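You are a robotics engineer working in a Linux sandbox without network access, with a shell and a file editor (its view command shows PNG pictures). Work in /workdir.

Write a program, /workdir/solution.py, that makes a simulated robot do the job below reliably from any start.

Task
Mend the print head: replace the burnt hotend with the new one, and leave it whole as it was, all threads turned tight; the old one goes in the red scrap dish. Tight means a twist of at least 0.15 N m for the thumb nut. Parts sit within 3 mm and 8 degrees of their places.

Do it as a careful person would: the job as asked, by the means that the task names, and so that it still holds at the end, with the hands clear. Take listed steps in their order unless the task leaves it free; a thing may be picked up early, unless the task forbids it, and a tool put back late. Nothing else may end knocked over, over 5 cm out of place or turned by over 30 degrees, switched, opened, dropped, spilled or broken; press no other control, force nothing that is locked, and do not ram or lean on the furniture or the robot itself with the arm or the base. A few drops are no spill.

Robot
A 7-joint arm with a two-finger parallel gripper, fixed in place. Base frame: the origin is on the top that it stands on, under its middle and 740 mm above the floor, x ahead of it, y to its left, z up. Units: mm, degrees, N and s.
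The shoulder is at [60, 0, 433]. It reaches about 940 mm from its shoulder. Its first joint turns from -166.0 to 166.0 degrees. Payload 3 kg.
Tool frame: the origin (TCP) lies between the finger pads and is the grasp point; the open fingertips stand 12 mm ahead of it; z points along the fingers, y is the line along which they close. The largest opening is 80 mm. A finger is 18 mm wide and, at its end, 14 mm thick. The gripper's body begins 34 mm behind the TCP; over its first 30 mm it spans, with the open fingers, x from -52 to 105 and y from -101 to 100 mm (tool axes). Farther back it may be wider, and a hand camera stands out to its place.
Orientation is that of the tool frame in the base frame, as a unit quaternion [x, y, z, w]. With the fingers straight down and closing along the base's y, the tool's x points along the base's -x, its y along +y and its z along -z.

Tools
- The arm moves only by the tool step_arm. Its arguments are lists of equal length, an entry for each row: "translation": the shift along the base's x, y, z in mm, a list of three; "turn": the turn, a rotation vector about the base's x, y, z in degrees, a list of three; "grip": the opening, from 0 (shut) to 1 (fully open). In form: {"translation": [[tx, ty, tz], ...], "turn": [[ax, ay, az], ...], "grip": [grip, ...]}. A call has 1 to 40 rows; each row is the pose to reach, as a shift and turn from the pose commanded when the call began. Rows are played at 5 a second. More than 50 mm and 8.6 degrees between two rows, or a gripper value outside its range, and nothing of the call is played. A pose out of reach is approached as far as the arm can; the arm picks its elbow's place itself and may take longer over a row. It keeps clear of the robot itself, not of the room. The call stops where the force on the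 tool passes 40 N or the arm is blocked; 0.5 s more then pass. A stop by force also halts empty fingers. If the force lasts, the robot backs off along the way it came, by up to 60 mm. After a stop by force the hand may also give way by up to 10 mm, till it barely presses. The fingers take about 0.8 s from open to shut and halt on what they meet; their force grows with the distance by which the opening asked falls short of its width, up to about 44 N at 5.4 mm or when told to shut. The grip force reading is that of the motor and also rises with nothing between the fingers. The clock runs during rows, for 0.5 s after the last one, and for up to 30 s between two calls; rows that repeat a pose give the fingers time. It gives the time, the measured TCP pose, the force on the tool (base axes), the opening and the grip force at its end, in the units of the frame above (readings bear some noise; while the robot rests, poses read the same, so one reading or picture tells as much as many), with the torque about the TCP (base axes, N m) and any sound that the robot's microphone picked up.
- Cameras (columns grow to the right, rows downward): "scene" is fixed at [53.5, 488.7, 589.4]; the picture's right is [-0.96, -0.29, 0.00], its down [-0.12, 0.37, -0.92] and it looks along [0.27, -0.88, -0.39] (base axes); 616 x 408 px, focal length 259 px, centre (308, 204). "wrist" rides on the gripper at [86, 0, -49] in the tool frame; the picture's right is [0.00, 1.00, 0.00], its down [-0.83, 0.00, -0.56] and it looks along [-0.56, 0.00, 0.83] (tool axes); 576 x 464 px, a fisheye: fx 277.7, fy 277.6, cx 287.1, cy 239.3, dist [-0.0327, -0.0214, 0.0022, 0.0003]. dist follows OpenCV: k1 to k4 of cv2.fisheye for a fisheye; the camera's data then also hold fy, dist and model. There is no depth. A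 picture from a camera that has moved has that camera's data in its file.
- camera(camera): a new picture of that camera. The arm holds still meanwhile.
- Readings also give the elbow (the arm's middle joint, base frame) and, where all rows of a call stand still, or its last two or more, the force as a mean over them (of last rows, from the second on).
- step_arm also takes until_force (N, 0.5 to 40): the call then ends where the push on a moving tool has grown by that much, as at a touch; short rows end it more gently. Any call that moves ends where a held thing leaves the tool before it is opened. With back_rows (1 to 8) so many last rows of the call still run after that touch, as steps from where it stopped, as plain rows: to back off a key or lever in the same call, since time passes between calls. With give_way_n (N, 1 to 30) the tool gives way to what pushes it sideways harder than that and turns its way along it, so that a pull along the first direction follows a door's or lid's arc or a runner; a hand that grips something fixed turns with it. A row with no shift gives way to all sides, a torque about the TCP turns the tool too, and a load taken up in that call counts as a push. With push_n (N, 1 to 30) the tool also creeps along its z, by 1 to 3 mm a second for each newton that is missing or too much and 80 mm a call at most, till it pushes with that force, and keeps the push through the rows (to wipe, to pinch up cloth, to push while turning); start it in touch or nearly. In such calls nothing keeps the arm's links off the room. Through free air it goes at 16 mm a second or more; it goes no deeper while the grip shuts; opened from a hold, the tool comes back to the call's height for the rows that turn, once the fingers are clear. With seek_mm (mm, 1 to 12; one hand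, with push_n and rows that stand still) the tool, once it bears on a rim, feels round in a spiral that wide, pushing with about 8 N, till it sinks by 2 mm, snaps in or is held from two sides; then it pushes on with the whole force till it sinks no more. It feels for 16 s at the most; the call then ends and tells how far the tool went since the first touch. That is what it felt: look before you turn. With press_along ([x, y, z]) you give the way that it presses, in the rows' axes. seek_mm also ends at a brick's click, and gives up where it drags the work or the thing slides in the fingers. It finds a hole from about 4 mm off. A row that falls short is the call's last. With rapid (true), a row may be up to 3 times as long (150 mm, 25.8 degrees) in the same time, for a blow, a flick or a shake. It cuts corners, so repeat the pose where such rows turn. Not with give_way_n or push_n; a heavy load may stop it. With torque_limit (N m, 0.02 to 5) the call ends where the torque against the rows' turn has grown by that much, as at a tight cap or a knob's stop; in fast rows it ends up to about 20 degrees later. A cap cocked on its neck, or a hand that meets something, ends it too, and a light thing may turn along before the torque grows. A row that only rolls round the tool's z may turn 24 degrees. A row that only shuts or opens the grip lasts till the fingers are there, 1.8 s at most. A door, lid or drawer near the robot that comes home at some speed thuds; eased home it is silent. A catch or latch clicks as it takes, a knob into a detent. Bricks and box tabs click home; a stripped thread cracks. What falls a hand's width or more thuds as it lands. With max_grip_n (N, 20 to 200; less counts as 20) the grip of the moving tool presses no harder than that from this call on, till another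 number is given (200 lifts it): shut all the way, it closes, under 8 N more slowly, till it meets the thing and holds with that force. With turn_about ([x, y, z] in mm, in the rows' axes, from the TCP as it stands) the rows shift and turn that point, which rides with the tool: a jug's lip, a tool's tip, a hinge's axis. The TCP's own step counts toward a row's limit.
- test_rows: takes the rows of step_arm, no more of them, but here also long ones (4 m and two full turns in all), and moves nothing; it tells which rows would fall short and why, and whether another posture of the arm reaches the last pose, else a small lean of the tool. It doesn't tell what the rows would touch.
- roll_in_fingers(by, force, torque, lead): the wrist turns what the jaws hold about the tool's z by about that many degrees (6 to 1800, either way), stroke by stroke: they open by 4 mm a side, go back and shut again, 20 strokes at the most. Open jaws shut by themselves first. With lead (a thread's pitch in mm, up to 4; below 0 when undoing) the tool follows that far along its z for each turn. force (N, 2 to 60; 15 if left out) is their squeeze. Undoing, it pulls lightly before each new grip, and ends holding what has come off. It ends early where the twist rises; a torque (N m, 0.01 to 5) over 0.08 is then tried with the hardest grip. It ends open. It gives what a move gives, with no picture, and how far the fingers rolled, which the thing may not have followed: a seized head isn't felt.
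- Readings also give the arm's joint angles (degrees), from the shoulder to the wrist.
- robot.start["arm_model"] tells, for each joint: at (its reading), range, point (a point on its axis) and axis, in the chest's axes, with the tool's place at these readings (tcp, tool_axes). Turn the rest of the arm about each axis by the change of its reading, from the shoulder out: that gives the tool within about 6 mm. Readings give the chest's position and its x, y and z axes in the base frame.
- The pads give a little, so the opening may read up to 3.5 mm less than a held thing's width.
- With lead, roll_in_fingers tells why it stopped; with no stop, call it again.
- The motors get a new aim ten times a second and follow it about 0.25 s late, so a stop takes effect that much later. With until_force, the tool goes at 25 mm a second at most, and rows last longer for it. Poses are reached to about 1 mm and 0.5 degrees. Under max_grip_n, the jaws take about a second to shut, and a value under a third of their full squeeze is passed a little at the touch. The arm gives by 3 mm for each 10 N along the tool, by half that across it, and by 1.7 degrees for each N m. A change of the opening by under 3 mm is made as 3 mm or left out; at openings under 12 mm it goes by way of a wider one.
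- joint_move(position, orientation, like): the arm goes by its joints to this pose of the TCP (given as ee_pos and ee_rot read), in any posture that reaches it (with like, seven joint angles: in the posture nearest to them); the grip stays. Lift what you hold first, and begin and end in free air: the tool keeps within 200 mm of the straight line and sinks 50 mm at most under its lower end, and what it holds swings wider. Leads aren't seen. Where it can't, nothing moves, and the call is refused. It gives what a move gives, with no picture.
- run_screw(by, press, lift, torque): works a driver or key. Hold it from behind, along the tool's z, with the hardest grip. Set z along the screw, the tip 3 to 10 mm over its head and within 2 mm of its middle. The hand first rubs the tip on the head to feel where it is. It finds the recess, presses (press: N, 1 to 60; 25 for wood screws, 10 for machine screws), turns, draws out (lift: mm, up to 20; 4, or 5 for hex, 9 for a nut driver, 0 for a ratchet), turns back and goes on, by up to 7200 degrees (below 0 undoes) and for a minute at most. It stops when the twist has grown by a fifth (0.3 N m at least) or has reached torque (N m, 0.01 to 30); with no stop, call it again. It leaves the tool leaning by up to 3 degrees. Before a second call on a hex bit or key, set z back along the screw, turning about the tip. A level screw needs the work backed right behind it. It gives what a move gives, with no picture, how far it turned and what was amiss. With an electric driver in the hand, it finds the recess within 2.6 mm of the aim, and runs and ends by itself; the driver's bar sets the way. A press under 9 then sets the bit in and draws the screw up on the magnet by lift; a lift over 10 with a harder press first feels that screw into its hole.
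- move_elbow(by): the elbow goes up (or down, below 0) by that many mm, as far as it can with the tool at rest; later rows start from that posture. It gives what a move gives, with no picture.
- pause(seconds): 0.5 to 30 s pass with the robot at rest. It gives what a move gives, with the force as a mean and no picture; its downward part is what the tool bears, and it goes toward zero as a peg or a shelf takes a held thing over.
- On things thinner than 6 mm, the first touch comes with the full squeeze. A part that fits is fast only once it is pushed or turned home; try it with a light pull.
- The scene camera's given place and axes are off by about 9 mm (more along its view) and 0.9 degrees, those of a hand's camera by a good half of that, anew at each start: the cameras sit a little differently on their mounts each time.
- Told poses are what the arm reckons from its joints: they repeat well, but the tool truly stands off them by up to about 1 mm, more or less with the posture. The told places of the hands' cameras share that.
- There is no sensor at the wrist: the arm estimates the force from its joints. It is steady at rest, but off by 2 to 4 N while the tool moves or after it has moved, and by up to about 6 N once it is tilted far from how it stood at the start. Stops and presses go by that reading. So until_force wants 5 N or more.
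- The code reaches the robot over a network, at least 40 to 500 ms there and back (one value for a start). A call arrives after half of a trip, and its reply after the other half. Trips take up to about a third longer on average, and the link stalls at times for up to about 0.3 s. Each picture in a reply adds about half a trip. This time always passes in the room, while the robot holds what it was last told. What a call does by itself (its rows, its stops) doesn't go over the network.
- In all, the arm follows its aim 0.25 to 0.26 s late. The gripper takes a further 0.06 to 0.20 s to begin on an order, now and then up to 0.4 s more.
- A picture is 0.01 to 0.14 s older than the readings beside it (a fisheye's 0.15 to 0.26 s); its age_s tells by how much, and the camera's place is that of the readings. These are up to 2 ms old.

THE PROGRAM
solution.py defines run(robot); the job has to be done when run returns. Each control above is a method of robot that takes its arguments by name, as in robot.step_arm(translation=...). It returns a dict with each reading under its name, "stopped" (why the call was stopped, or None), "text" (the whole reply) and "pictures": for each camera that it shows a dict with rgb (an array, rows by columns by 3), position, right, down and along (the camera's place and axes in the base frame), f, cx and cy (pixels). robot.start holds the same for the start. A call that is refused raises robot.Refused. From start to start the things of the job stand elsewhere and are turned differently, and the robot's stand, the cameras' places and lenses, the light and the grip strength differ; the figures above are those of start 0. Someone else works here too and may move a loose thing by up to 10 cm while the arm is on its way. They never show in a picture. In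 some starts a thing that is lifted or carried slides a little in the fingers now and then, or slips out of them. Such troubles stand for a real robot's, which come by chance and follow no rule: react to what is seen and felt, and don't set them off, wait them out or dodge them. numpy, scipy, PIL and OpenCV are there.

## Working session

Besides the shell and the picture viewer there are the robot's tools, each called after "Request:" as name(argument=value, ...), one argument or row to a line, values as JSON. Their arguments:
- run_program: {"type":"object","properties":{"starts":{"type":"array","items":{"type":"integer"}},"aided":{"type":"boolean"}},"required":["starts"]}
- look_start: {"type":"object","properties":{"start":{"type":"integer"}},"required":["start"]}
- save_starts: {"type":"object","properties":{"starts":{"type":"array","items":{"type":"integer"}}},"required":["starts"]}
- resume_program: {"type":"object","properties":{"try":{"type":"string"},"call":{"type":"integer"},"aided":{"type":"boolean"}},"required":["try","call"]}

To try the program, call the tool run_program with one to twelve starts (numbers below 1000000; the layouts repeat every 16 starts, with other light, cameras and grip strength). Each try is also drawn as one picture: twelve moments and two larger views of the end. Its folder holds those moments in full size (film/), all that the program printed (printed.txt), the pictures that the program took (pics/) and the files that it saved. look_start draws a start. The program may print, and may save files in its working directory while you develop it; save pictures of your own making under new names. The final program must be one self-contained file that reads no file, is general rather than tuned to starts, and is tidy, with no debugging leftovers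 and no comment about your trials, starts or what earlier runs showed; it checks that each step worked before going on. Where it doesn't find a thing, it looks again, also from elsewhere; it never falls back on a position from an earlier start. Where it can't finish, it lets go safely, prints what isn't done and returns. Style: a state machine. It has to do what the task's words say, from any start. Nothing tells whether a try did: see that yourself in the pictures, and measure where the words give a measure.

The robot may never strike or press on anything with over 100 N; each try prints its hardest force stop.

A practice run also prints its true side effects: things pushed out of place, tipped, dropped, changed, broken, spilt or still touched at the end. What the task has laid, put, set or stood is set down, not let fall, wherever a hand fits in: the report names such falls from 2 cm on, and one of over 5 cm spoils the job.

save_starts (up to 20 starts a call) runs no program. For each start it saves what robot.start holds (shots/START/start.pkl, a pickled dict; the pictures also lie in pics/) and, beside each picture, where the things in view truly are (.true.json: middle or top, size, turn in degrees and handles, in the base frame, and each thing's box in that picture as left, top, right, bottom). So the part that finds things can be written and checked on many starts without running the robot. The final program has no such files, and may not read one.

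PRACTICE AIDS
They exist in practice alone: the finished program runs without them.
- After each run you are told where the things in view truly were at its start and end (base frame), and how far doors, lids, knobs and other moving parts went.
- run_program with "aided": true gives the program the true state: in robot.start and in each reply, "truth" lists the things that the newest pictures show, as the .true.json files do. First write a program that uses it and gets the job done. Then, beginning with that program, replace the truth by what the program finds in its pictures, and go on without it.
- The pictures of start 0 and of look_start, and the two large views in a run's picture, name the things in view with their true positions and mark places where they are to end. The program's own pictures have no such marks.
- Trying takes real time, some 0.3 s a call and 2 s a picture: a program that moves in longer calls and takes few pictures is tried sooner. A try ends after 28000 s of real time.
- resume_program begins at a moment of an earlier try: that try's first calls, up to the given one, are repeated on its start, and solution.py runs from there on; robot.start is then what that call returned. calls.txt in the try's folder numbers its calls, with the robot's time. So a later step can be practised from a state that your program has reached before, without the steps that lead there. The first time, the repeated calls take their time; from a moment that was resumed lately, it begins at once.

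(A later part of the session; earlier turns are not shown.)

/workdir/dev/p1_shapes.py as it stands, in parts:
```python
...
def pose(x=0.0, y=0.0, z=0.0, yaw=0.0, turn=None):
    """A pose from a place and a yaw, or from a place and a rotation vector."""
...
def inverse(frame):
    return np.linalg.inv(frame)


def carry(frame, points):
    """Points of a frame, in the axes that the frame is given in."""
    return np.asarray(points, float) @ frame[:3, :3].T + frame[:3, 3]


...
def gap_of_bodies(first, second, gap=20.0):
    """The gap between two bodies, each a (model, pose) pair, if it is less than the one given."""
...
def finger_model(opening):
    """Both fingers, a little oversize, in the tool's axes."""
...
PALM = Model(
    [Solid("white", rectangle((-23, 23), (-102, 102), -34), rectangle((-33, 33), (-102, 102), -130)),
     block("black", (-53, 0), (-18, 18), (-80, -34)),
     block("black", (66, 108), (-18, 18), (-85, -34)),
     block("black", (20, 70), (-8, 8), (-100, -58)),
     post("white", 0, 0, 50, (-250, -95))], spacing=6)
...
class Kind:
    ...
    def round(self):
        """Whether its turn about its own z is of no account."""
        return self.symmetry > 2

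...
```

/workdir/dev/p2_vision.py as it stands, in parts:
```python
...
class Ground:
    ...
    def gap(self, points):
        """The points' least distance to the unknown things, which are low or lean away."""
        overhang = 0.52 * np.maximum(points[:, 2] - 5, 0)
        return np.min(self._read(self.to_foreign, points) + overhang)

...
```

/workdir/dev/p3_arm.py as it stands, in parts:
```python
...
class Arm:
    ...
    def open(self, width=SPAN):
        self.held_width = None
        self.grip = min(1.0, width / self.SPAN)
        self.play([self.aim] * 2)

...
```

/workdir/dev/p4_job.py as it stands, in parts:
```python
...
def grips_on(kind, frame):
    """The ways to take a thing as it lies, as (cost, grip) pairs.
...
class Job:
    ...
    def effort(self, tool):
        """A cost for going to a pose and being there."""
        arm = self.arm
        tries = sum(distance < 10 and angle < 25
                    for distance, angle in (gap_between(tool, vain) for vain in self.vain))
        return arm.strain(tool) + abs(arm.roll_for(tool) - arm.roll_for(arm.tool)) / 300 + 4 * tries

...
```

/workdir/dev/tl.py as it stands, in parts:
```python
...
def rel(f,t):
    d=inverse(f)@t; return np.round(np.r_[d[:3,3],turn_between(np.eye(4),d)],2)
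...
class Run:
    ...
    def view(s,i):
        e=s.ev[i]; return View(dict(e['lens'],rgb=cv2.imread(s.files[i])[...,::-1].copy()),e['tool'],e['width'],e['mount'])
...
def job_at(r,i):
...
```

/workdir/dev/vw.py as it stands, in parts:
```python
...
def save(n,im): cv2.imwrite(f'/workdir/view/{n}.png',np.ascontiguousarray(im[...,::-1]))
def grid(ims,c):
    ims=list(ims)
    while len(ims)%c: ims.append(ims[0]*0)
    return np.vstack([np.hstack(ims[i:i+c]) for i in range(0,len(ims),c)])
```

```bash
cd /workdir/dev && cat p2_vision.py
```

```text
# ---------------------------------------------------------------- pictures

OTHER = 100                 # added to the colour codes of other bodies in a painted picture


def grown(mask, pixels):
    return cv2.dilate(mask.view(np.uint8), np.ones((2 * pixels + 1,) * 2, np.uint8)).view(bool)


def middle_of(mask):
    moments = cv2.moments(mask.view(np.uint8), True)
    return np.array([moments["m10"], moments["m01"]]) / max(moments["m00"], 1)


def blobs(mask, least_area):
    """The largest patches of a mask, with small gaps closed."""
    labels, _ = ndimage.label(~grown(~grown(mask, 2), 2))
    areas = np.bincount(labels.ravel())[1:]
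    return [labels == i + 1 for i in np.argsort(-areas)[:8] if areas[i] >= least_area]


class View:
    """A wrist picture, with the pose and the opening of the tool that took it."""

    FIELD = 1.02                    # the lens shows this many radians around its axis
    PALM_X, PALM_Z = 30.0, -31.0    # the edge of the gripper's body that bounds the view

    def __init__(self, picture, tool, opening, mount):
        self.lens = picture
        self.tool = tool
        self.fingers = (finger_model(round(opening)), tool)
        self.told = np.eye(4)
        self.told[:3] = np.column_stack(
            [picture[key] for key in ("right", "down", "along", "position")])
        self.frame = self.told @ mount
        rgb = picture["rgb"].astype(np.float32)
        self.brightness = np.percentile(rgb.max(2), 70)
        self.image = cv2.GaussianBlur(rgb, (0, 0), 0.6) * np.float32(150 / max(self.brightness, 10))
        self.shape = rgb.shape[:2]

    @property
    def eye(self):
        return self.frame[:3, 3]

    def _bent(self, angle):
        k, square = self.lens["dist"], angle * angle
        return angle * (1 + square * (k[0] + square * (k[1] + square * (k[2] + square * k[3]))))

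    def project(self, points):
        x, y, z = np.moveaxis((np.asarray(points, float) - self.eye) @ self.frame[:3, :3], -1, 0)
        radius = np.maximum(np.hypot(x, y), 1e-9)
        scale = self._bent(np.minimum(np.arctan2(radius, z), 1.5)) / radius
        return np.stack([self.lens["cx"] + self.lens["f"] * x * scale,
                         self.lens["cy"] + self.lens["fy"] * y * scale], -1)

    def slopes(self, points):
        """How the points' pixels move with the points."""
        pixels = self.project(points)
        return np.stack([self.project(points + 0.01 * axis) - pixels for axis in np.eye(3)], -1) * 100

    def rays(self, pixels):
        pixels = np.asarray(pixels, float)
        x = (pixels[..., 0] - self.lens["cx"]) / self.lens["f"]
        y = (pixels[..., 1] - self.lens["cy"]) / self.lens["fy"]
        radius = np.maximum(np.hypot(x, y), 1e-9)
        angles = np.linspace(0, 1.5, 600)
        angle = np.interp(radius, self._bent(angles), angles)
        local = np.stack([x / radius * np.sin(angle), y / radius * np.sin(angle), np.cos(angle)], -1)
        return local @ self.frame[:3, :3].T

    def at_height(self, pixels, height):
        """Where the pixels' rays come down to a level plane."""
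        rays = self.rays(pixels)
        return self.eye + rays * (height - self.eye[2]) / np.minimum(rays[..., 2:], -1e-3)

    def in_field(self, points):
        """Which points lie in the picture and not behind the gripper's body."""
        sight = points - self.eye
        sight = sight / np.linalg.norm(sight, axis=-1, keepdims=True)
        pixels = self.project(points)
        eye = carry(inverse(self.tool), self.eye)
        palm_normal = self.tool[:3, :3] @ (self.PALM_Z - eye[2], 0, eye[0] - self.PALM_X)
        return ((sight @ self.frame[:3, 2] > np.cos(self.FIELD)) & (sight @ palm_normal > 0)
                & (pixels > 3).all(-1) & (pixels < np.array(self.shape[::-1]) - 4).all(-1))

    def hidden(self, points, bodies):
        """Which points lie behind the fingers or behind one of the (model, pose) bodies."""
        return behind(points, self.eye, [self.fingers, *bodies])

    def paint(self, bodies, others=()):
        """The colour codes that the bodies should show; the high and near solids come on top."""
        layers = []
        for offset, group in ((0, bodies), (OTHER, others)):
            for model, frame in group:
                corners = carry(frame, model.corners)
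                outlines = np.split((self.project(corners) * 16).astype(np.int32),
                                    model.first_corners[1:])
                low = np.minimum.reduceat(corners, model.first_corners)
                high = np.maximum.reduceat(corners, model.first_corners)
                ranks = high[:, 2] - np.linalg.norm(((low + high) / 2 - self.eye)[:, :2], axis=1) / 2
                layers += zip(ranks, [solid.code + offset for solid in model.solids], outlines)
        canvas = np.zeros(self.shape, np.uint8)
        for _, code, outline in sorted(layers, key=lambda layer: layer[0]):
            cv2.fillConvexPoly(canvas, cv2.convexHull(outline), code, shift=4)
        return canvas

    def sample(self, pixels):
        pixels = pixels.astype(np.float32)
        return cv2.remap(self.image, pixels[..., 0], pixels[..., 1], cv2.INTER_CUBIC)

    def valid(self):
        """The pixels that show the room rather than the hand or the lens's rim."""
        grid = np.dstack(np.meshgrid(np.arange(self.shape[1]), np.arange(self.shape[0])))
        return self.in_field(self.eye + self.rays(grid) * 100) & (self.paint([self.fingers]) == 0)

    def colours(self):
        """Masks of the table and of the parts' colours, judged against the table's hue."""
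        logs = cv2.GaussianBlur(np.log(self.image + 3), (0, 0), 1.0)
        red, green, blue = np.moveaxis(logs, -1, 0)
        value = np.exp(logs.max(2))
        warm, sandy = red - green, green - blue
        lit = self.valid & (value > 11)
        brown = lit & (warm > 0.05) & (warm < 0.6) & (sandy > 0.05) & (sandy < 0.75) & (value > 60)
        if brown.sum() > 2000:
            warm, sandy = warm - np.median(warm[brown]), sandy - np.median(sandy[brown])
        else:
            lit &= False
        shade = np.minimum(5 / value, 0.16)     # in the shade, the light comes off the table
        warm -= shade
        rich = warm + sandy > 0.17 + 2.3 * shade
        reddish = warm - 0.2 * sandy > 0.7 * shade
        deep = sandy < 0.18 - 5 / value
        return {
            "table": lit & (np.abs(warm - 0.3 * sandy) < 0.14) & (warm + sandy > -0.46) & ~rich,
            "red": lit & (warm > 0.05) & (warm - sandy > 0.42) & deep,
            "orange": lit & rich & reddish & ~deep,
            "yellow": lit & (sandy > 0.42) & ~reddish,
            "blue": lit & (warm < -0.2) & (sandy < -0.58),
            "black": self.valid & (value < 63),
        }


def behind(points, eye, bodies):
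    """Which points one of the (model, pose) bodies hides from the eye."""
    hidden = np.zeros(len(points), bool)
    for model, frame in bodies:
        back = inverse(frame)
        hidden |= model.hides(carry(back, points), carry(back, eye))
    return hidden


# ---------------------------------------------------------------- fitting models to edges

EDGE_NOISE = 1.0            # pixels; generous, as neighbouring edge points err together


def find_edges(view, points, tangents, reach):
    """Search across projected model edges for edges in the picture.

    Gives each edge's offset in pixels, its weight (0 where none was found), and how the
    offset changes when the point moves.
    """
    slopes = view.slopes(points)
    along = np.einsum("nij,nj->ni", slopes, tangents)
    length = np.linalg.norm(along, axis=1)
    along /= np.maximum(length, 1e-9)[:, None]
    across = np.column_stack([-along[:, 1], along[:, 0]])
    steps = np.arange(-reach - 1, reach + 1.01, 0.25)
    line = view.project(points)[:, None] + across[:, None] * steps[None, :, None]
    profile = sum(view.sample(line + side * along[:, None]) for side in (-1, 0, 1)) / 3
    contrast = np.linalg.norm(profile[:, 4:] - profile[:, :-4], axis=2)
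    before, middle, after = contrast[:, :-2], contrast[:, 1:-1], contrast[:, 2:]
    steps = steps[3:-3]
    merit = ((middle >= before) & (middle > after)) * middle * np.exp(-(steps / reach) ** 2 / 0.72)
    best = np.arange(len(points)), merit.argmax(1)
    bend = np.minimum(before[best] - 2 * middle[best] + after[best], -1e-6)
    offset = steps[best[1]] + 0.125 * (before[best] - after[best]) / bend
    found = (merit[best] > 0) & (middle[best] > 6) & (length > 0.25 * np.median(length))
    weight = found * np.minimum(1, middle[best] / 20)
    return np.where(found, offset, 0), weight, np.einsum("ni,nij->nj", across, slopes)


def match_edges(view, bodies, others, reach):
    """The bodies' edge points that show in a view, with what find_edges gives for them."""
    points, tangents = [], []
    for i, (model, frame) in enumerate(bodies):
        index = model.edges_seen(carry(inverse(frame), view.eye))
        own = carry(frame, model.points[index])
        shown = view.in_field(own) & ~view.hidden(own, [*bodies[:i], *bodies[i + 1:], *others])
        points.append(own[shown])
        tangents.append(model.tangents[index][shown] @ frame[:3, :3].T)
    points = np.vstack(points)
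    if not len(points):
        return points, np.zeros(0), np.zeros(0), points
    return points, *find_edges(view, points, np.vstack(tangents), reach)


def match_patches(view, bodies, reach):
    """Like match_edges, for the middles of the coloured patches: rough, but from afar."""
    painted = view.paint(bodies)
    points, offsets = [], []
    for colour in ("yellow", "blue", "orange"):
        expected = (painted == COLOURS.index(colour)) & view.valid
        seen = view.colours[colour] & grown(expected, reach)
        if expected.sum() > 30 and seen.sum() > 0.25 * expected.sum():
            points.append(view.at_height(middle_of(expected), 68))
            offsets.append(middle_of(seen) - middle_of(expected))
    points = np.reshape(points, (-1, 3))
    return (np.repeat(points, 2, 0), np.ravel(offsets), np.ones(2 * len(points)),
            view.slopes(points).reshape(-1, 3))


def robust_step(rows, offsets, weights, stiffness, drift, reach):
    """A weighted least squares step that ignores stray edges and respects a prior."""
    step = np.zeros(rows.shape[1])
    for _ in range(6):
        trust = (weights / EDGE_NOISE) ** 2 / (1 + ((offsets - rows @ step) / (reach / 4)) ** 2)
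        step = np.linalg.solve(rows.T @ (rows * trust[:, None]) + np.diag(stiffness),
                               rows.T @ (trust * offsets) - stiffness * drift)
    return step


def support_of(rows, offsets, weights, step):
    """The share of a model's visible edges that the picture confirms after a step."""
    return np.sum((weights > 0) * np.exp(-((offsets - rows @ step) / 0.8) ** 2)) / max(len(rows), 30)


def align(views, model, frame, slack, others, axes=np.eye(3)):
    """Fit a model's pose to the edges in some views; gives the pose and its support.

    The slack tells how far it may shift along the axes and turn about them.
    """
    stiffness, drift = 1 / np.square(slack), np.zeros(6)
    for reach in (4, 3, 2, 1.5, 1.5):
        matches = [match_edges(view, [(model, frame)], others, reach) for view in views]
        points, offsets, weights, slopes = map(np.concatenate, zip(*matches))
        pivot = carry(frame, model.middle)
        rows = np.hstack([slopes @ axes, np.radians(np.cross(points - pivot, slopes)) @ axes])
        step = robust_step(rows, offsets, weights, stiffness, drift, reach)
        frame = nudged(frame, np.concatenate([axes @ step[:3], axes @ step[3:]]), pivot)
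        drift += step
    return frame, support_of(rows, offsets, weights, step)


def whole_head(head):
    """The bodies of the assembled print head."""
    kinds = (HOTEND_KIND, CLAMP_KIND, NUT_KIND, DUCT_KIND)
    return [(CARRIAGE, head)] + [(kind.model, head @ kind.seat) for kind in kinds]


def calibrate(views, head):
    """Fit the whole head's pose and the camera's seat on the hand to several views together.

    Each view may also be a little off in place, as the arm is. Gives the head, the camera's
    true pose in its told one, and the views' edge support.
    """
    count = 12 + 3 * len(views)
    slack = [20, 20, 0.01, 0.01, 0.01, 20] + [5, 5, 5, 0.7, 0.7, 0.7] + [0.15] * (count - 12)
    stiffness, drift, mount = 1 / np.square(slack), np.zeros(count), np.eye(4)
    for reach in (40, 30, 20, 10, 8, 6, 5, 4, 3, 2, 2, 1.5, 1.5):
        blocks = []
        for number, view in enumerate(views):
            own = slice(12 + 3 * number, 15 + 3 * number)
            view.frame = shifted(view.told @ mount, drift[own])
            points, offsets, weights, slopes = (
                match_patches(view, whole_head(head), reach) if reach > 10
                else match_edges(view, whole_head(head), [], reach))
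            rows = np.zeros((len(points), count))
            rows[:, :3], rows[:, own] = slopes, -slopes
            rows[:, 3:6] = np.radians(np.cross(points - head[:3, 3], slopes))
            rows[:, 6:9] = -slopes @ view.frame[:3, :3]
            rows[:, 9:12] = -np.radians(np.cross(points - view.eye, slopes)) @ view.frame[:3, :3]
            blocks.append((rows, offsets, weights))
        step = robust_step(*map(np.concatenate, zip(*blocks)), stiffness, drift, reach)
        head = nudged(head, step[:6], head[:3, 3])
        mount = mount @ pose(*step[6:9], turn=step[9:12])
        drift += step
    for view in views:
        view.frame = view.told @ mount
    return head, mount, [support_of(*part, step) for part in blocks]


# ---------------------------------------------------------------- finding things

def share(mask, region):
    return np.count_nonzero(mask & region) / max(np.count_nonzero(region), 1)


def spot_head(view):
    """The rough pose of the assembled head, or None. A drawing of it has no table round it."""
    best, best_score = None, 0.4
    for blob in blobs(view.colours["yellow"], 30):
        nut = view.at_height(middle_of(blob), NUT_KIND.seat[2, 3] + NUT.middle[2])
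        if np.linalg.norm(nut - view.eye) > 700:
            continue
        for yaw in range(0, 360, 6):
            head = pose(*nut[:2], 0, yaw) @ pose(*-NUT_KIND.seat[:2, 3])
            painted = view.paint(whole_head(head))
            shares = [share(view.colours[colour], painted == COLOURS.index(colour))
                      for colour in ("yellow", "blue", "orange", "black")]
            around = grown(painted > 0, 16) & ~grown(painted > 0, 6) & view.valid
            score = np.prod(shares) ** 0.25 * min(1, share(view.colours["table"], around) / 0.5)
            if score > best_score:
                best, best_score = head, score
    return best


def agreement(views, kind, frame, others):
    """How well the colours in the views agree with a thing in a pose, from 0 to 1.

    In front of another body of its colour, they tell neither for it nor against it.
< truncated lines 316-342 >
... nudged(frame, step, carry(frame, kind.model.middle))
                moved_score = agreement(views, kind, moved, others)
                if moved_score <= score + 1e-3:
                    break
                frame, score = moved, moved_score
    return frame


def nut_doubt(view, nut):
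    """How far a view tells that the nut lies the other way round.

    Only its top has a hollow, and the far wall of that shows as a dark arc.
    """
    eye = carry(inverse(nut), view.eye)
    top_shows = bool(eye[2] > NUT.middle[2])
    end = np.array([0, 0, NUT_ENDS[top_shows]])
    if abs(eye[2] - end[2]) < 0.62 * np.linalg.norm(eye - end) or np.linalg.norm(eye) > 260:
        return 0.0
    spokes = end + np.pad(ring(24), ((0, 0), (0, 1)))[:, None] * np.arange(6, 11.1, 0.25)[:, None]
    light = view.sample(view.project(carry(nut, spokes)))[..., :2].sum(2) + 10
    banks = np.minimum(np.maximum.accumulate(light, 1), np.maximum.accumulate(light[:, ::-1], 1)[:, ::-1])
    arc = np.percentile((1 - light / banks).max(1), 80) > 0.055
    return 0.3 * (np.median(light) > 180 and arc != top_shows)


def clamp_doubt(view, clamp):
    """How far a view tells that the clamp lies the other way up. Its underside is plain."""
    eye = carry(inverse(clamp), view.eye)
    top_shows = eye[2] > 5
    if abs(eye[2] - 5) < 0.4 * np.linalg.norm(eye):
        return 0.0
    strip = np.dstack(np.meshgrid(range(-13, 14), range(-4, 5, 2), [10.1 * top_shows]))
    light = np.log(np.maximum(view.sample(view.project(carry(clamp, strip)))[..., 2].mean(0), 0) + 10)
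    step = np.abs(light[2:-2] - (light[:-4] + light[4:]) / 2).max()
    return 0.35 * (step < 0.06) if top_shows else 0.15 * (step > 0.09)


def heater_doubt(view, kind, hotend, others):
    """How far the nearest face of the block tells against a kind of hotend in a pose.

    The burnt block is black. A block's sides bear the cartridge; its top and bottom are plain.
    """
    faces = [hotend @ pose(*HEATER.middle, turn=(0, roll, 0)) @ pose(z=9.3) for roll in (0, 90, 180, 270)]
    eyes = np.array([carry(inverse(face), view.eye) for face in faces])
    nearest = np.argmax(eyes[:, 2])
    grid = np.array(list(itertools.product(np.arange(-7.5, 8), np.arange(-3.5, 4), [1])))
    points = carry(faces[nearest], grid * (1, 1, 0))
    shown = view.in_field(points) & ~view.hidden(points, [(BARREL, hotend), *others])
    if eyes[nearest, 2] < 0.4 * np.linalg.norm(eyes[nearest]) or shown.mean() < 0.7:
        return 0.0
    light = view.sample(view.project(points[shown])[None])[0, :, 1]
    black = np.median(light) < 40
    if black or kind is BURNT_KIND:
        return 0.6 * (black != (kind is BURNT_KIND))
    even = grid[shown] @ np.linalg.lstsq(grid[shown], light, rcond=None)[0]
    mottle = np.std(light - even) / (light.mean() + 10)
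    return np.interp(mottle, *(((0.02, 0.05), (0.15, 0)) if nearest % 2 else ((0.05, 0.11), (0, 0.3))))


def doubt(view, kind, frame, others):
    """How far the shading in a view speaks against a thing in a pose."""
    if kind.model is HOTEND:
        return heater_doubt(view, kind, frame, others)
    if kind is CLAMP_KIND:
        return clamp_doubt(view, frame)
    return nut_doubt(view, frame) if kind is NUT_KIND else 0.0


def rolled(hotend, roll):
    return hotend @ pose(z=HOTEND_AXIS, turn=(0, roll, 0)) @ pose(z=-HOTEND_AXIS)


def quarter_turns(view, hotend):
    """The other rolls of a hotend in which its block would show much the same in a view."""
    pixel = view.project(carry(hotend, HEATER.middle))
    for frame in (rolled(hotend, roll) for roll in (90, 180, 270)):
        middle = carry(frame, HEATER.middle)
        yield shifted(frame, view.at_height(pixel, middle[2]) - middle)


def missed_roll(views, hotend, others):
    """How far a hotend's pose has to be rolled about its axis for the block's edges to fit."""
    def support(roll):
        frame = rolled(hotend, roll)
        matches = [match_edges(view, [(HEATER, frame)], [(BARREL, frame), *others], 3) for view in views]
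        _, offsets, weights, _ = map(np.concatenate, zip(*matches))
        return np.sum(weights * np.exp(-(offsets / 1.4) ** 2)) / max(len(offsets), 20) + 0.06 * (roll == 0)

    return max(range(0, 360, 4), key=support)


@dataclass
class Sighting:
    """A pose in which a thing was seen, and how well its edges and colours bear that out."""

    frame: np.ndarray
    support: float
    agreement: float

    @property
    def merit(self):
        return self.support + self.agreement

    @property
    def fits(self):
        """Whether the pose is to be trusted, if the thing is known to be there."""
        return self.merit > 0.85

    @property
    def sure(self):
        """Whether it is the thing indeed."""
        return self.fits and (self.agreement > 0.45 or self.support > 0.6)


def best_fit(views, kind, starts, slack, others, axes=np.eye(3)):
    """The best of the edge fits from several first guesses, and from poses that look alike.

    All else being equal, a thing is taken to be upright.
    """
    def fit(guess):
        frame, support = align(views, kind.model, guess, slack, others, axes)
        doubts = [doubt(view, kind, frame, others) for view in views]
        return Sighting(frame, support, agreement(views, kind, frame, others) - max(doubts))

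    best = max(map(fit, starts), key=lambda sighting: sighting.merit + 0.1 * (lean(sighting.frame) < 30))
    for _ in range(3):
        guesses = [best.frame @ change for change in kind.lookalikes if slack != FIRM or kind.round]
        if kind is HOTEND_KIND:
            guesses += quarter_turns(views[-1], best.frame)
        rivals = [rival for rival in map(fit, guesses) if rival.merit > best.merit + (
            0.01 if gap_between(rival.frame, best.frame)[1] < 45 else 0.1)]
        if not rivals:
            break
        best = max(rivals, key=lambda sighting: sighting.merit)
    for _ in range(2 if kind is HOTEND_KIND and best.merit > 0.5 else 0):
        roll = missed_roll(views, best.frame, others)
        if not roll:
            break
        best = fit(rolled(best.frame, roll))
    return best


def likelier(plain, unusual, margin=0.12):
    """Of two sightings or Nones, the plain one, unless the other fits better by a margin."""
    return unusual if plain is None or unusual and unusual.merit > plain.merit + margin else plain


LEVEL = (5, 5, 0.3, 0.05, 0.05, 10)     # the slack of a thing that lies on a known surface
LOOSE = (4, 4, 4, 8, 8, 8)              # of a thing that may lie any way
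FIRM = (1, 1, 0.4, 0.3, 0.3, 0.5)       # of a thing that sits as expected, in the tool's axes
SLID = (3, 1, 3, 1, 8, 1.5)             # of a thing that has slid between the fingers


def fit_near(views, kind, expected, others, slack):
    """The sighting of a thing that should have an expected pose, but may have left it."""
    axes = views[0].tool[:3, :3]
    firm = best_fit(views, kind, [expected], FIRM, others, axes)
    rough = climb(views, kind, expected, 0.6 * np.where(np.greater(slack, 2), slack, 0), others, axes)
    moved = best_fit(views, kind, [expected, rough], slack, others, axes)
    LOG.note("firm", LOG.rel(expected, firm.frame), firm.support, firm.agreement, "moved", LOG.rel(expected, moved.frame), moved.support, moved.agreement)  # dev
    return likelier(firm, moved)


def is_bare(view, place, bodies):
    """Whether a view shows nothing but table round a place, as far as the bodies let it."""
    points = place + np.vstack([np.column_stack([radius * ring(24), np.zeros(24)])
                                for radius in (8, 16, 24, 32, 40, 48)])
    points = points[view.in_field(points) & ~view.hidden(points, bodies)]
    column, row = np.round(view.project(points)).astype(int).T
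    return len(points) > 50 and view.colours["table"][row, column].mean() > 0.93


def has_left(view, body, others):
    """The share of a body's outline in which a view shows the table instead."""
    painted = view.paint([body], others)
    outline = (painted > 0) & (painted < OTHER) & view.valid
    return share(view.colours["table"], outline) if np.count_nonzero(outline) > 100 else 0.0


def blocks_in_dish(view, dish, burnt):
    """The patches on the dish's red floor that may be a hotend's block, a burnt or a new one."""
    floor = (view.paint([(DISH_INSIDE, dish)]) > 0) & view.valid
    scale = view.lens["f"] / np.linalg.norm(view.eye - dish[:3, 3])
    plain = ~view.colours["red"] & ~view.colours["orange"] & (view.colours["black"] == burnt)
    return blobs(floor & plain, 70 * scale ** 2)


def patches_of(view, kind, others, ground):
    """The patches of a kind's colour on the ground.

    Left out are those that a known body accounts for, and drawings, with no table round them.
    """
    painted = view.paint(others)
    taken = grown(painted == COLOURS.index(kind.colour), 4)
    setting = view.colours["table"] | (painted > 0)
    return [blob for blob in blobs(view.colours[kind.colour] & ~taken, 40)
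            if ground.is_open(view.eye, view.at_height(middle_of(blob), 20))
            and share(setting, grown(blob, 12) & ~grown(blob, 4) & view.valid) > 0.3]


def spot_lying(views, kind, others, ground):
    """The best sighting of a thing at rest on the table, or None; the last view leads."""
    view, guesses = views[-1], collections.defaultdict(list)
    for blob, rest in itertools.product(patches_of(view, kind, others, ground), kind.rests):
        height = carry(kind.lying(0, 0, 0, rest), kind.model.middle)[2]
        place = view.at_height(middle_of(blob), height)
        scale = view.lens["f"] * kind.model.radius / np.linalg.norm(place - view.eye)
        if not 0.15 < np.count_nonzero(blob) / scale ** 2 < 4:
            continue
        for yaw in range(0, 360 if rest[0] % 180 or rest[1] else 360 // kind.symmetry, 15):
            frame = kind.lying(*place[:2], yaw, rest)
            own = view.paint([(kind.model, frame)], others) == COLOURS.index(kind.colour)
            if (own & view.valid).any():
                frame = shifted(frame, place - view.at_height(middle_of(own & view.valid), height))
            guesses[rest].append((agreement([view], kind, frame, others), frame))
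    leaders = [guess for group in guesses.values() for guess in sorted(group, key=lambda guess: -guess[0])[:3]]
    least = max([0.25] + [0.7 * score for score, _ in leaders])
    starts = [climb(views, kind, frame, (3, 3, 0, 0, 0, 6), others) for score, frame in leaders if score > least]
    return best_fit(views, kind, starts, LEVEL, others) if starts else None


def spot_in_dish(views, kind, dish, others):
    """The best sighting of a hotend in the dish, red on red, or None; the last view leads."""
    places = [views[-1].at_height(middle_of(blob), DISH_FLOOR + HOTEND_AXIS)
              for blob in blocks_in_dish(views[-1], dish, kind is BURNT_KIND)[:2]]
    starts = [pose(*place[:2], DISH_FLOOR, yaw) @ pose(y=-HEATER_Y)
              for place in places for yaw in range(0, 360, 8)]
    return best_fit(views, kind, starts, LOOSE, others) if starts else None


def spot_askew(views, kind, others, ground):
    """The best sighting of a thing in any pose, where its patches in two views meet; or None."""
    eyes = np.array([view.eye for view in views])
    sights = [[view.rays(middle_of(blob)) for blob in patches_of(view, kind, others, ground)[:3]]
              for view in views]
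    places = []
    for rays in map(np.array, itertools.product(*sights)):
        lengths = np.linalg.lstsq(rays.T * (1, -1), eyes[1] - eyes[0], rcond=None)[0]
        ends = eyes + rays * lengths[:, None]
        if np.linalg.norm(ends[0] - ends[1]) < 14 and -10 < ends[:, 2].mean() < 105 and max(lengths) < 450:
            places.append(ends.mean(0))
    tilts = [(0, 0, 0), (180, 0, 0)] + [(*(angle * axis), 0) for angle in (45, 90, 135) for axis in ring(8)
                                        if bearing(axis) % 360 < 360 / kind.symmetry - 1]
    guesses = [pose(*place, yaw) @ pose(turn=tilt) @ pose(*-kind.model.middle)
               for place in places[:2] for tilt in tilts for yaw in range(0, 360, 30)]
    for keep, steps in ((10, (4, 4, 4, 12, 12, 12)), (4, (2, 2, 2, 6, 6, 6))):
        guesses.sort(key=lambda frame: -agreement(views, kind, frame, others))
        guesses = [climb(views, kind, frame, steps, others) for frame in guesses[:keep]]
    return best_fit(views, kind, guesses, LOOSE, others) if guesses else None


class Ground:
    """A map of the table: where it is bare, and where something unknown stands on it."""

    CELL = 5.0
    HALF = 110
    RADIUS = 540.0          # things are looked for this far round its centre

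    def __init__(self, centre):
        self.centre = centre
        self.corner = centre[:2] - self.HALF * self.CELL
        cells = np.dstack(np.mgrid[:2 * self.HALF, :2 * self.HALF]) * self.CELL + self.corner
        self.points = np.dstack([cells, np.zeros(cells.shape[:2])])
        self.votes = np.zeros(cells.shape[:2], int)
        self.to_foreign = self.to_rim = np.zeros(cells.shape[:2])

    def add(self, view, bodies):
        shown = view.in_field(self.points)
        shown &= np.linalg.norm(self.points - view.eye, axis=2) < 2.2 * view.eye[2]
        column, row = np.round(view.project(self.points[shown])).astype(int).T
        table = view.colours["table"]
        known = grown((view.paint([], bodies) > 0) | view.colours["red"], 8)
        self.votes[shown] += (~grown(~table, 1))[row, column]
        self.votes[shown] -= 2 * (view.valid & ~table & ~known)[row, column]
        foreign = ndimage.binary_opening(self.votes < 0, np.ones((6, 6)))
        self.to_foreign = self._distance_to(self._distance_to(foreign) <= 60) + 60
        self.to_rim = self._distance_to(~ndimage.binary_closing(self.votes > 0))

    def _distance_to(self, mask):
        """Each cell's distance to a mask, negative inside it."""
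        if not mask.any():
            return np.full(mask.shape, self.HALF * self.CELL)
        return self.CELL * (ndimage.distance_transform_edt(~mask)
                            - ndimage.distance_transform_edt(mask))

    def _read(self, field, points):
        cells = (np.atleast_2d(points)[:, :2] - self.corner) / self.CELL
        return ndimage.map_coordinates(field, cells.T, order=1, mode="nearest")

    def room(self, point):
        """How far the bare table reaches round a point."""
        return self._read(self.to_rim, point)[0]

    def gap(self, points):
        """The points' least distance to the unknown things, which are low or lean away."""
        overhang = 0.52 * np.maximum(points[:, 2] - 5, 0)
        return np.min(self._read(self.to_foreign, points) + overhang)

    def is_open(self, eye, place):
        """Whether a place lies within the map and is not seen through an unknown thing."""
        return (np.linalg.norm(place - self.centre) < self.RADIUS
                and self.gap(np.linspace(eye, place, 30)) > -20)
```

```bash
cd /workdir/dev && cat > t9.py <<'EOF'
exec(open('/workdir/dev/tl.py').read())
r=Run('041_start116')
idx=[i for i,e in enumerate(r.ev) if e['state']=='pick_up' and e['part']=='new hotend']
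print(idx)
i=idx[0]
v=r.view(i)
im=(255*(v.lens['rgb']/255.)**.7).astype(np.uint8)
ims=[im]
for k in range(0,8):
    if r.ev[k]['state'] in('measure_head','survey'): ims.append((255*(r.view(k).lens['rgb']/255.)**.7).astype(np.uint8))
save('a',grid(ims[:6],3))
EOF
python t9.py; cat vw.py
```

```text
[15, 18, 21, 24, 27, 28, 31, 32, 34, 35]
import numpy as np, cv2, pickle, sys
def proj(pic,P):
    P=np.asarray(P,float)-pic['position']
    x=P@pic['right']; y=P@pic['down']; z=P@pic['along']
    if pic.get('model')=='fisheye':
        r=np.hypot(x,y); th=np.arctan2(r,z); k=pic['dist']; t2=th*th
        td=th*(1+t2*(k[0]+t2*(k[1]+t2*(k[2]+t2*k[3]))))/np.maximum(r,1e-9)
        return np.stack([pic['cx']+pic['f']*x*td,pic['cy']+pic['fy']*y*td],-1)
    return np.stack([pic['cx']+pic['f']*x/z,pic['cy']+pic['f']*y/z],-1)
def plane(pic,o,ex,ey,w,h,s):
    u,v=np.meshgrid((np.arange(int(w*s))+.5)/s-w/2,h/2-(np.arange(int(h*s))+.5)/s)
    P=np.array(o,float)+u[...,None]*np.array(ex)+v[...,None]*np.array(ey)
    m=proj(pic,P).astype(np.float32)
    return cv2.remap(pic['rgb'],m[...,0],m[...,1],cv2.INTER_CUBIC)
def zoom(pic,P,half=110,s=4,gamma=1):
    u,v=proj(pic,P)
    M=np.array([[s,0,(half-u)*s],[0,s,(half-v)*s]])
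    im=cv2.warpAffine(pic['rgb'],M,(2*half*s,2*half*s),flags=cv2.INTER_CUBIC)
    return (255*(im/255.)**gamma).astype(np.uint8)
def load(f): return pickle.load(open(f,'rb'))
def save(n,im): cv2.imwrite(f'/workdir/view/{n}.png',np.ascontiguousarray(im[...,::-1]))
def grid(ims,c):
    ims=list(ims)
    while len(ims)%c: ims.append(ims[0]*0)
    return np.vstack([np.hstack(ims[i:i+c]) for i in range(0,len(ims),c)])
```

View /workdir/view/a.png

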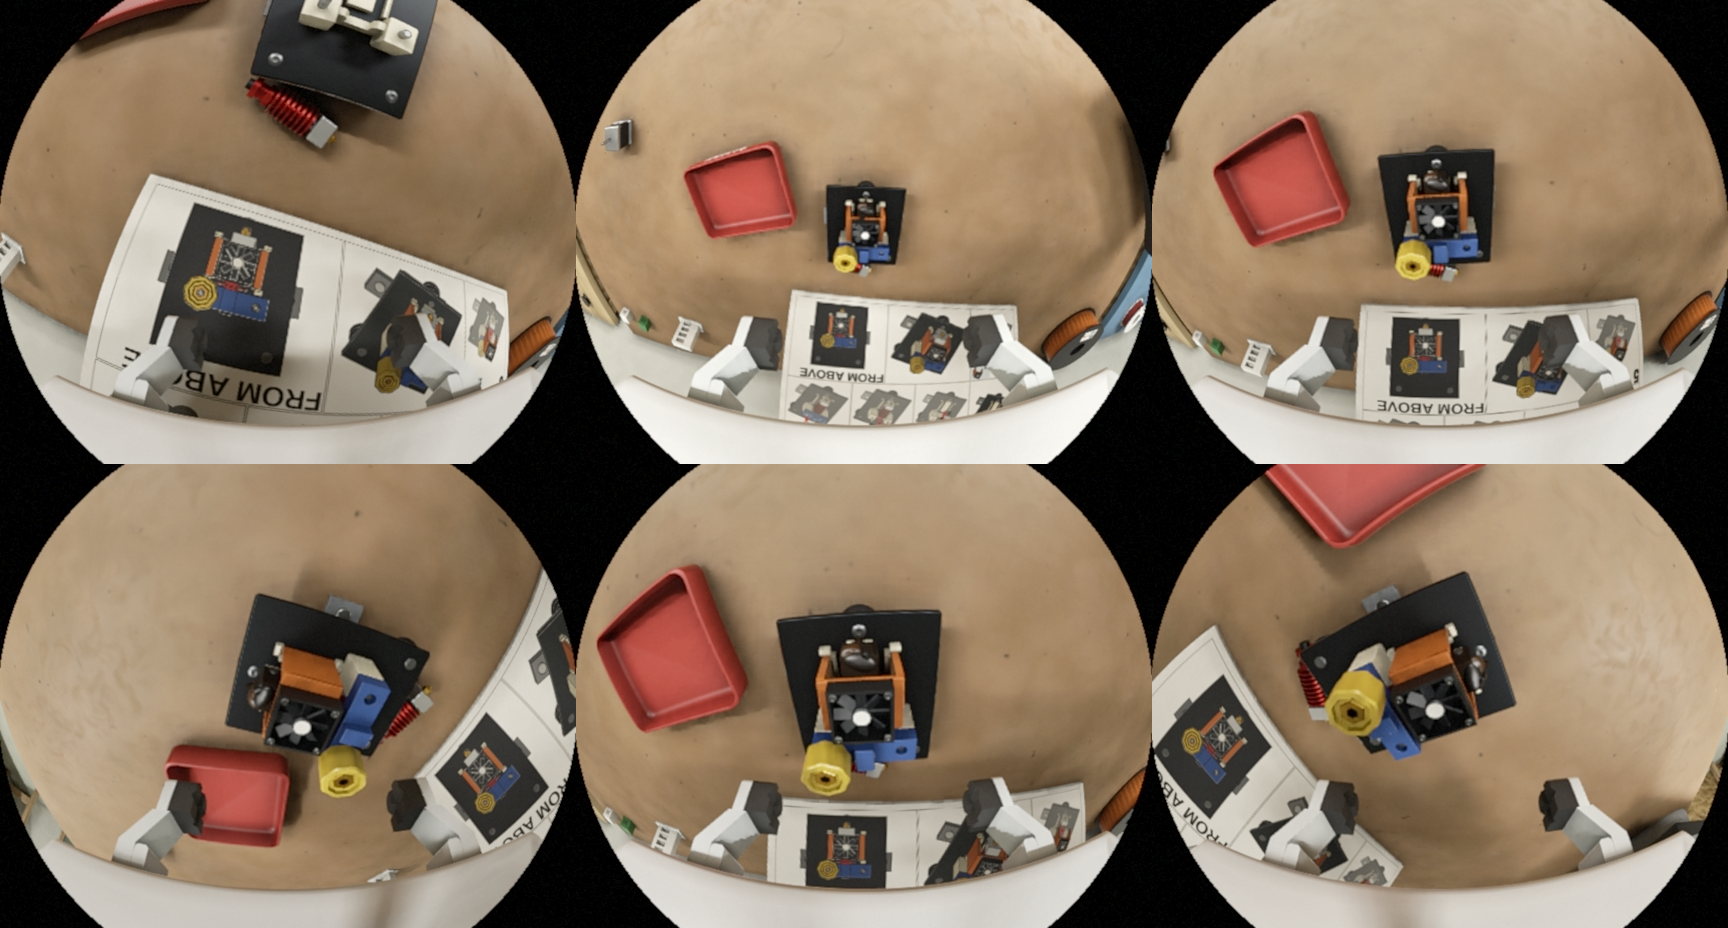

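```bash
cd /workdir/dev && cat > t9.py <<'EOF'
exec(open('/workdir/dev/tl.py').read())
r=Run('041_start116')
j=job_at(r,16)
part=j.new
print(rel(j.head,part.frame))
for x in (-80,-40,0,40,80):
    print(x,[round(j.ground.gap(carry(j.head,[(x,y,0)])),0) for y in (80,100,120,140,160)])
bodies=j.bodies(part)
res=[]
def parts(tool,opening):
    out={}
    for nm,(model,spare) in dict(f=(finger_model(round(opening)),0),p=(PALM,3)).items():
        pts=carry(tool,model.points)
        out[nm+'z']=pts[:,2].min()-spare if spare or pts[:,2].min()<2 else 99
        out[nm+'g']=j.ground.gap(pts)-3*spare
        out[nm+'b']=min(gap_of_bodies((model,tool),b)-spare for b in bodies)
    return out
for cost,g in grips_on(part.kind,part.frame):
    ps=[parts(g.tool@pose(z=-b),g.opening) for b in (0,20,50)]
    d={k:min(p[k] for p in ps) for k in ps[0]}
    res.append((min(d.values()),cost,g,d))
res.sort(key=lambda t:-t[0])
for m,c,g,d in res[:25]:
    t=inverse(j.head)@g.tool
    print(round(m,1),round(c,1),g.width,g.opening,np.round(t[:3,3]),np.round(t[:3,2],2),np.round(t[:3,0],2),round(j.effort(g.tool),1),{k:round(v,1) for k,v in d.items()})
EOF
python t9.py
```

```text
[  16.65   87.1    -0.15    0.      0.   -110.72]
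-80 [np.float64(97.0), np.float64(77.0), np.float64(53.0), np.float64(34.0), np.float64(15.0)]
-40 [np.float64(94.0), np.float64(74.0), np.float64(53.0), np.float64(33.0), np.float64(13.0)]
0 [np.float64(90.0), np.float64(70.0), np.float64(46.0), np.float64(26.0), np.float64(7.0)]
40 [np.float64(86.0), np.float64(67.0), np.float64(43.0), np.float64(24.0), np.float64(5.0)]
80 [np.float64(82.0), np.float64(61.0), np.float64(39.0), np.float64(19.0), np.float64(-1.0)]
6.9 5.0 66 80.0 [19. 91. 17.] [-0.17 -0.44 -0.88] [-0.31 -0.83  0.47] inf {'fz': 99, 'fg': np.float64(53.1), 'fb': np.float64(6.9), 'pz': np.float64(19.5), 'pg': np.float64(9.6), 'pb': np.float64(8.5)}
6.1 4.8 66 80.0 [19. 89. 17.] [-0.17 -0.44 -0.88] [-0.31 -0.83  0.47] inf {'fz': 99, 'fg': np.float64(55.2), 'fb': np.float64(6.1), 'pz': np.float64(19.5), 'pg': np.float64(11.6), 'pb': np.float64(6.8)}
5.5 5.0 66 80.0 [18. 88. 17.] [-0.17 -0.44 -0.88] [-0.31 -0.83  0.47] inf {'fz': 99, 'fg': np.float64(57.0), 'fb': np.float64(5.5), 'pz': np.float64(19.5), 'pg': np.float64(13.4), 'pb': np.float64(5.9)}
4.4 5.3 66 80.0 [17. 85. 17.] [-0.17 -0.44 -0.88] [-0.31 -0.83  0.47] inf {'fz': 99, 'fg': np.float64(60.1), 'fb': np.float64(4.4), 'pz': np.float64(19.5), 'pg': np.float64(16.3), 'pb': np.float64(5.9)}
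4.1 5.6 66 74 [19. 91. 17.] [-0.17 -0.44 -0.88] [-0.31 -0.83  0.47] inf {'fz': 99, 'fg': np.float64(53.3), 'fb': np.float64(4.1), 'pz': np.float64(19.5), 'pg': np.float64(9.6), 'pb': np.float64(8.5)}
3.3 5.4 66 74 [19. 89. 17.] [-0.17 -0.44 -0.88] [-0.31 -0.83  0.47] inf {'fz': 99, 'fg': np.float64(55.4), 'fb': np.float64(3.3), 'pz': np.float64(19.5), 'pg': np.float64(11.6), 'pb': np.float64(6.8)}
2.7 5.6 66 74 [18. 88. 17.] [-0.17 -0.44 -0.88] [-0.31 -0.83  0.47] inf {'fz': 99, 'fg': np.float64(57.3), 'fb': np.float64(2.7), 'pz': np.float64(19.5), 'pg': np.float64(13.4), 'pb': np.float64(5.9)}
1.6 5.9 66 74 [17. 85. 17.] [-0.17 -0.44 -0.88] [-0.31 -0.83  0.47] inf {'fz': 99, 'fg': np.float64(60.3), 'fb': np.float64(1.6), 'pz': np.float64(19.5), 'pg': np.float64(16.3), 'pb': np.float64(5.9)}
1.0 4.8 66 80.0 [19. 91. 17.] [-0.13 -0.34 -0.93] [-0.33 -0.87  0.36] inf {'fz': 99, 'fg': np.float64(53.2), 'fb': np.float64(7.1), 'pz': np.float64(26.6), 'pg': np.float64(14.9), 'pb': np.float64(1.0)}
1.0 5.4 66 74 [19. 91. 17.] [-0.13 -0.34 -0.93] [-0.33 -0.87  0.36] inf {'fz': 99, 'fg': np.float64(53.9), 'fb': np.float64(4.3), 'pz': np.float64(26.6), 'pg': np.float64(14.9), 'pb': np.float64(1.0)}
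1.0 4.5 66 80.0 [18. 89. 17.] [-0.13 -0.34 -0.93] [-0.33 -0.87  0.36] inf {'fz': 99, 'fg': np.float64(55.9), 'fb': np.float64(6.1), 'pz': np.float64(26.6), 'pg': np.float64(17.4), 'pb': np.float64(1.0)}
1.0 5.1 66 74 [18. 89. 17.] [-0.13 -0.34 -0.93] [-0.33 -0.87  0.36] inf {'fz': 99, 'fg': np.float64(55.7), 'fb': np.float64(3.3), 'pz': np.float64(26.6), 'pg': np.float64(17.4), 'pb': np.float64(1.0)}
1.0 4.9 66 80.0 [17. 84. 17.] [-0.13 -0.34 -0.93] [-0.33 -0.87  0.36] inf {'fz': 99, 'fg': np.float64(61.9), 'fb': np.float64(4.4), 'pz': np.float64(26.6), 'pg': np.float64(21.9), 'pb': np.float64(1.0)}
1.0 5.5 66 74 [17. 84. 17.] [-0.13 -0.34 -0.93] [-0.33 -0.87  0.36] inf {'fz': 99, 'fg': np.float64(62.4), 'fb': np.float64(1.6), 'pz': np.float64(26.6), 'pg': np.float64(21.9), 'pb': np.float64(1.0)}
1.0 4.5 66 80.0 [19. 91. 16.] [-0.09 -0.23 -0.97] [-0.34 -0.91  0.24] 0.1 {'fz': 99, 'fg': np.float64(52.2), 'fb': np.float64(7.2), 'pz': np.float64(33.3), 'pg': np.float64(20.9), 'pb': np.float64(1.0)}
1.0 5.1 66 74 [19. 91. 16.] [-0.09 -0.23 -0.97] [-0.34 -0.91  0.24] 0.1 {'fz': 99, 'fg': np.float64(53.0), 'fb': np.float64(4.5), 'pz': np.float64(33.3), 'pg': np.float64(20.9), 'pb': np.float64(1.0)}
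1.0 4.1 66 80.0 [18. 88. 17.] [-0.09 -0.23 -0.97] [-0.34 -0.91  0.24] 0.1 {'fz': 99, 'fg': np.float64(55.4), 'fb': np.float64(6.2), 'pz': np.float64(33.8), 'pg': np.float64(24.1), 'pb': np.float64(1.0)}
1.0 4.7 66 74 [18. 88. 17.] [-0.09 -0.23 -0.97] [-0.34 -0.91  0.24] 0.1 {'fz': 99, 'fg': np.float64(55.4), 'fb': np.float64(3.4), 'pz': np.float64(33.8), 'pg': np.float64(24.1), 'pb': np.float64(1.0)}
1.0 4.2 66 80.0 [18. 87. 16.] [-0.09 -0.23 -0.97] [-0.34 -0.91  0.24] 0.1 {'fz': 99, 'fg': np.float64(56.5), 'fb': np.float64(5.8), 'pz': np.float64(33.3), 'pg': np.float64(24.8), 'pb': np.float64(1.0)}
1.0 4.8 66 74 [18. 87. 16.] [-0.09 -0.23 -0.97] [-0.34 -0.91  0.24] 0.1 {'fz': 99, 'fg': np.float64(56.6), 'fb': np.float64(3.0), 'pz': np.float64(33.3), 'pg': np.float64(24.8), 'pb': np.float64(1.0)}
0.9 4.6 66 80.0 [18. 87. 17.] [-0.13 -0.34 -0.93] [-0.33 -0.87  0.36] inf {'fz': 99, 'fg': np.float64(57.8), 'fb': np.float64(5.6), 'pz': np.float64(26.6), 'pg': np.float64(18.7), 'pb': np.float64(0.9)}
0.9 5.2 66 74 [18. 87. 17.] [-0.13 -0.34 -0.93] [-0.33 -0.87  0.36] inf {'fz': 99, 'fg': np.float64(57.9), 'fb': np.float64(2.8), 'pz': np.float64(26.6), 'pg': np.float64(18.7), 'pb': np.float64(0.9)}
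0.1 4.6 66 80.0 [16. 84. 16.] [-0.09 -0.23 -0.97] [-0.34 -0.91  0.24] 0.1 {'fz': 99, 'fg': np.float64(63.0), 'fb': np.float64(4.6), 'pz': np.float64(33.3), 'pg': np.float64(28.2), 'pb': np.float64(0.1)}
0.1 5.2 66 74 [16. 84. 16.] [-0.09 -0.23 -0.97] [-0.34 -0.91  0.24] 0.1 {'fz': 99, 'fg': np.float64(64.2), 'fb': np.float64(1.7), 'pz': np.float64(33.3), 'pg': np.float64(28.2), 'pb': np.float64(0.1)}
-5.1 5.6 66 80.0 [17. 85. 18.] [-0.2  -0.54 -0.82] [-0.29 -0.77  0.57] inf {'fz': 99, 'fg': np.float64(47.7), 'fb': np.float64(4.4), 'pz': np.float64(12.1), 'pg': np.float64(-5.1), 'pb': np.float64(11.8)}
```

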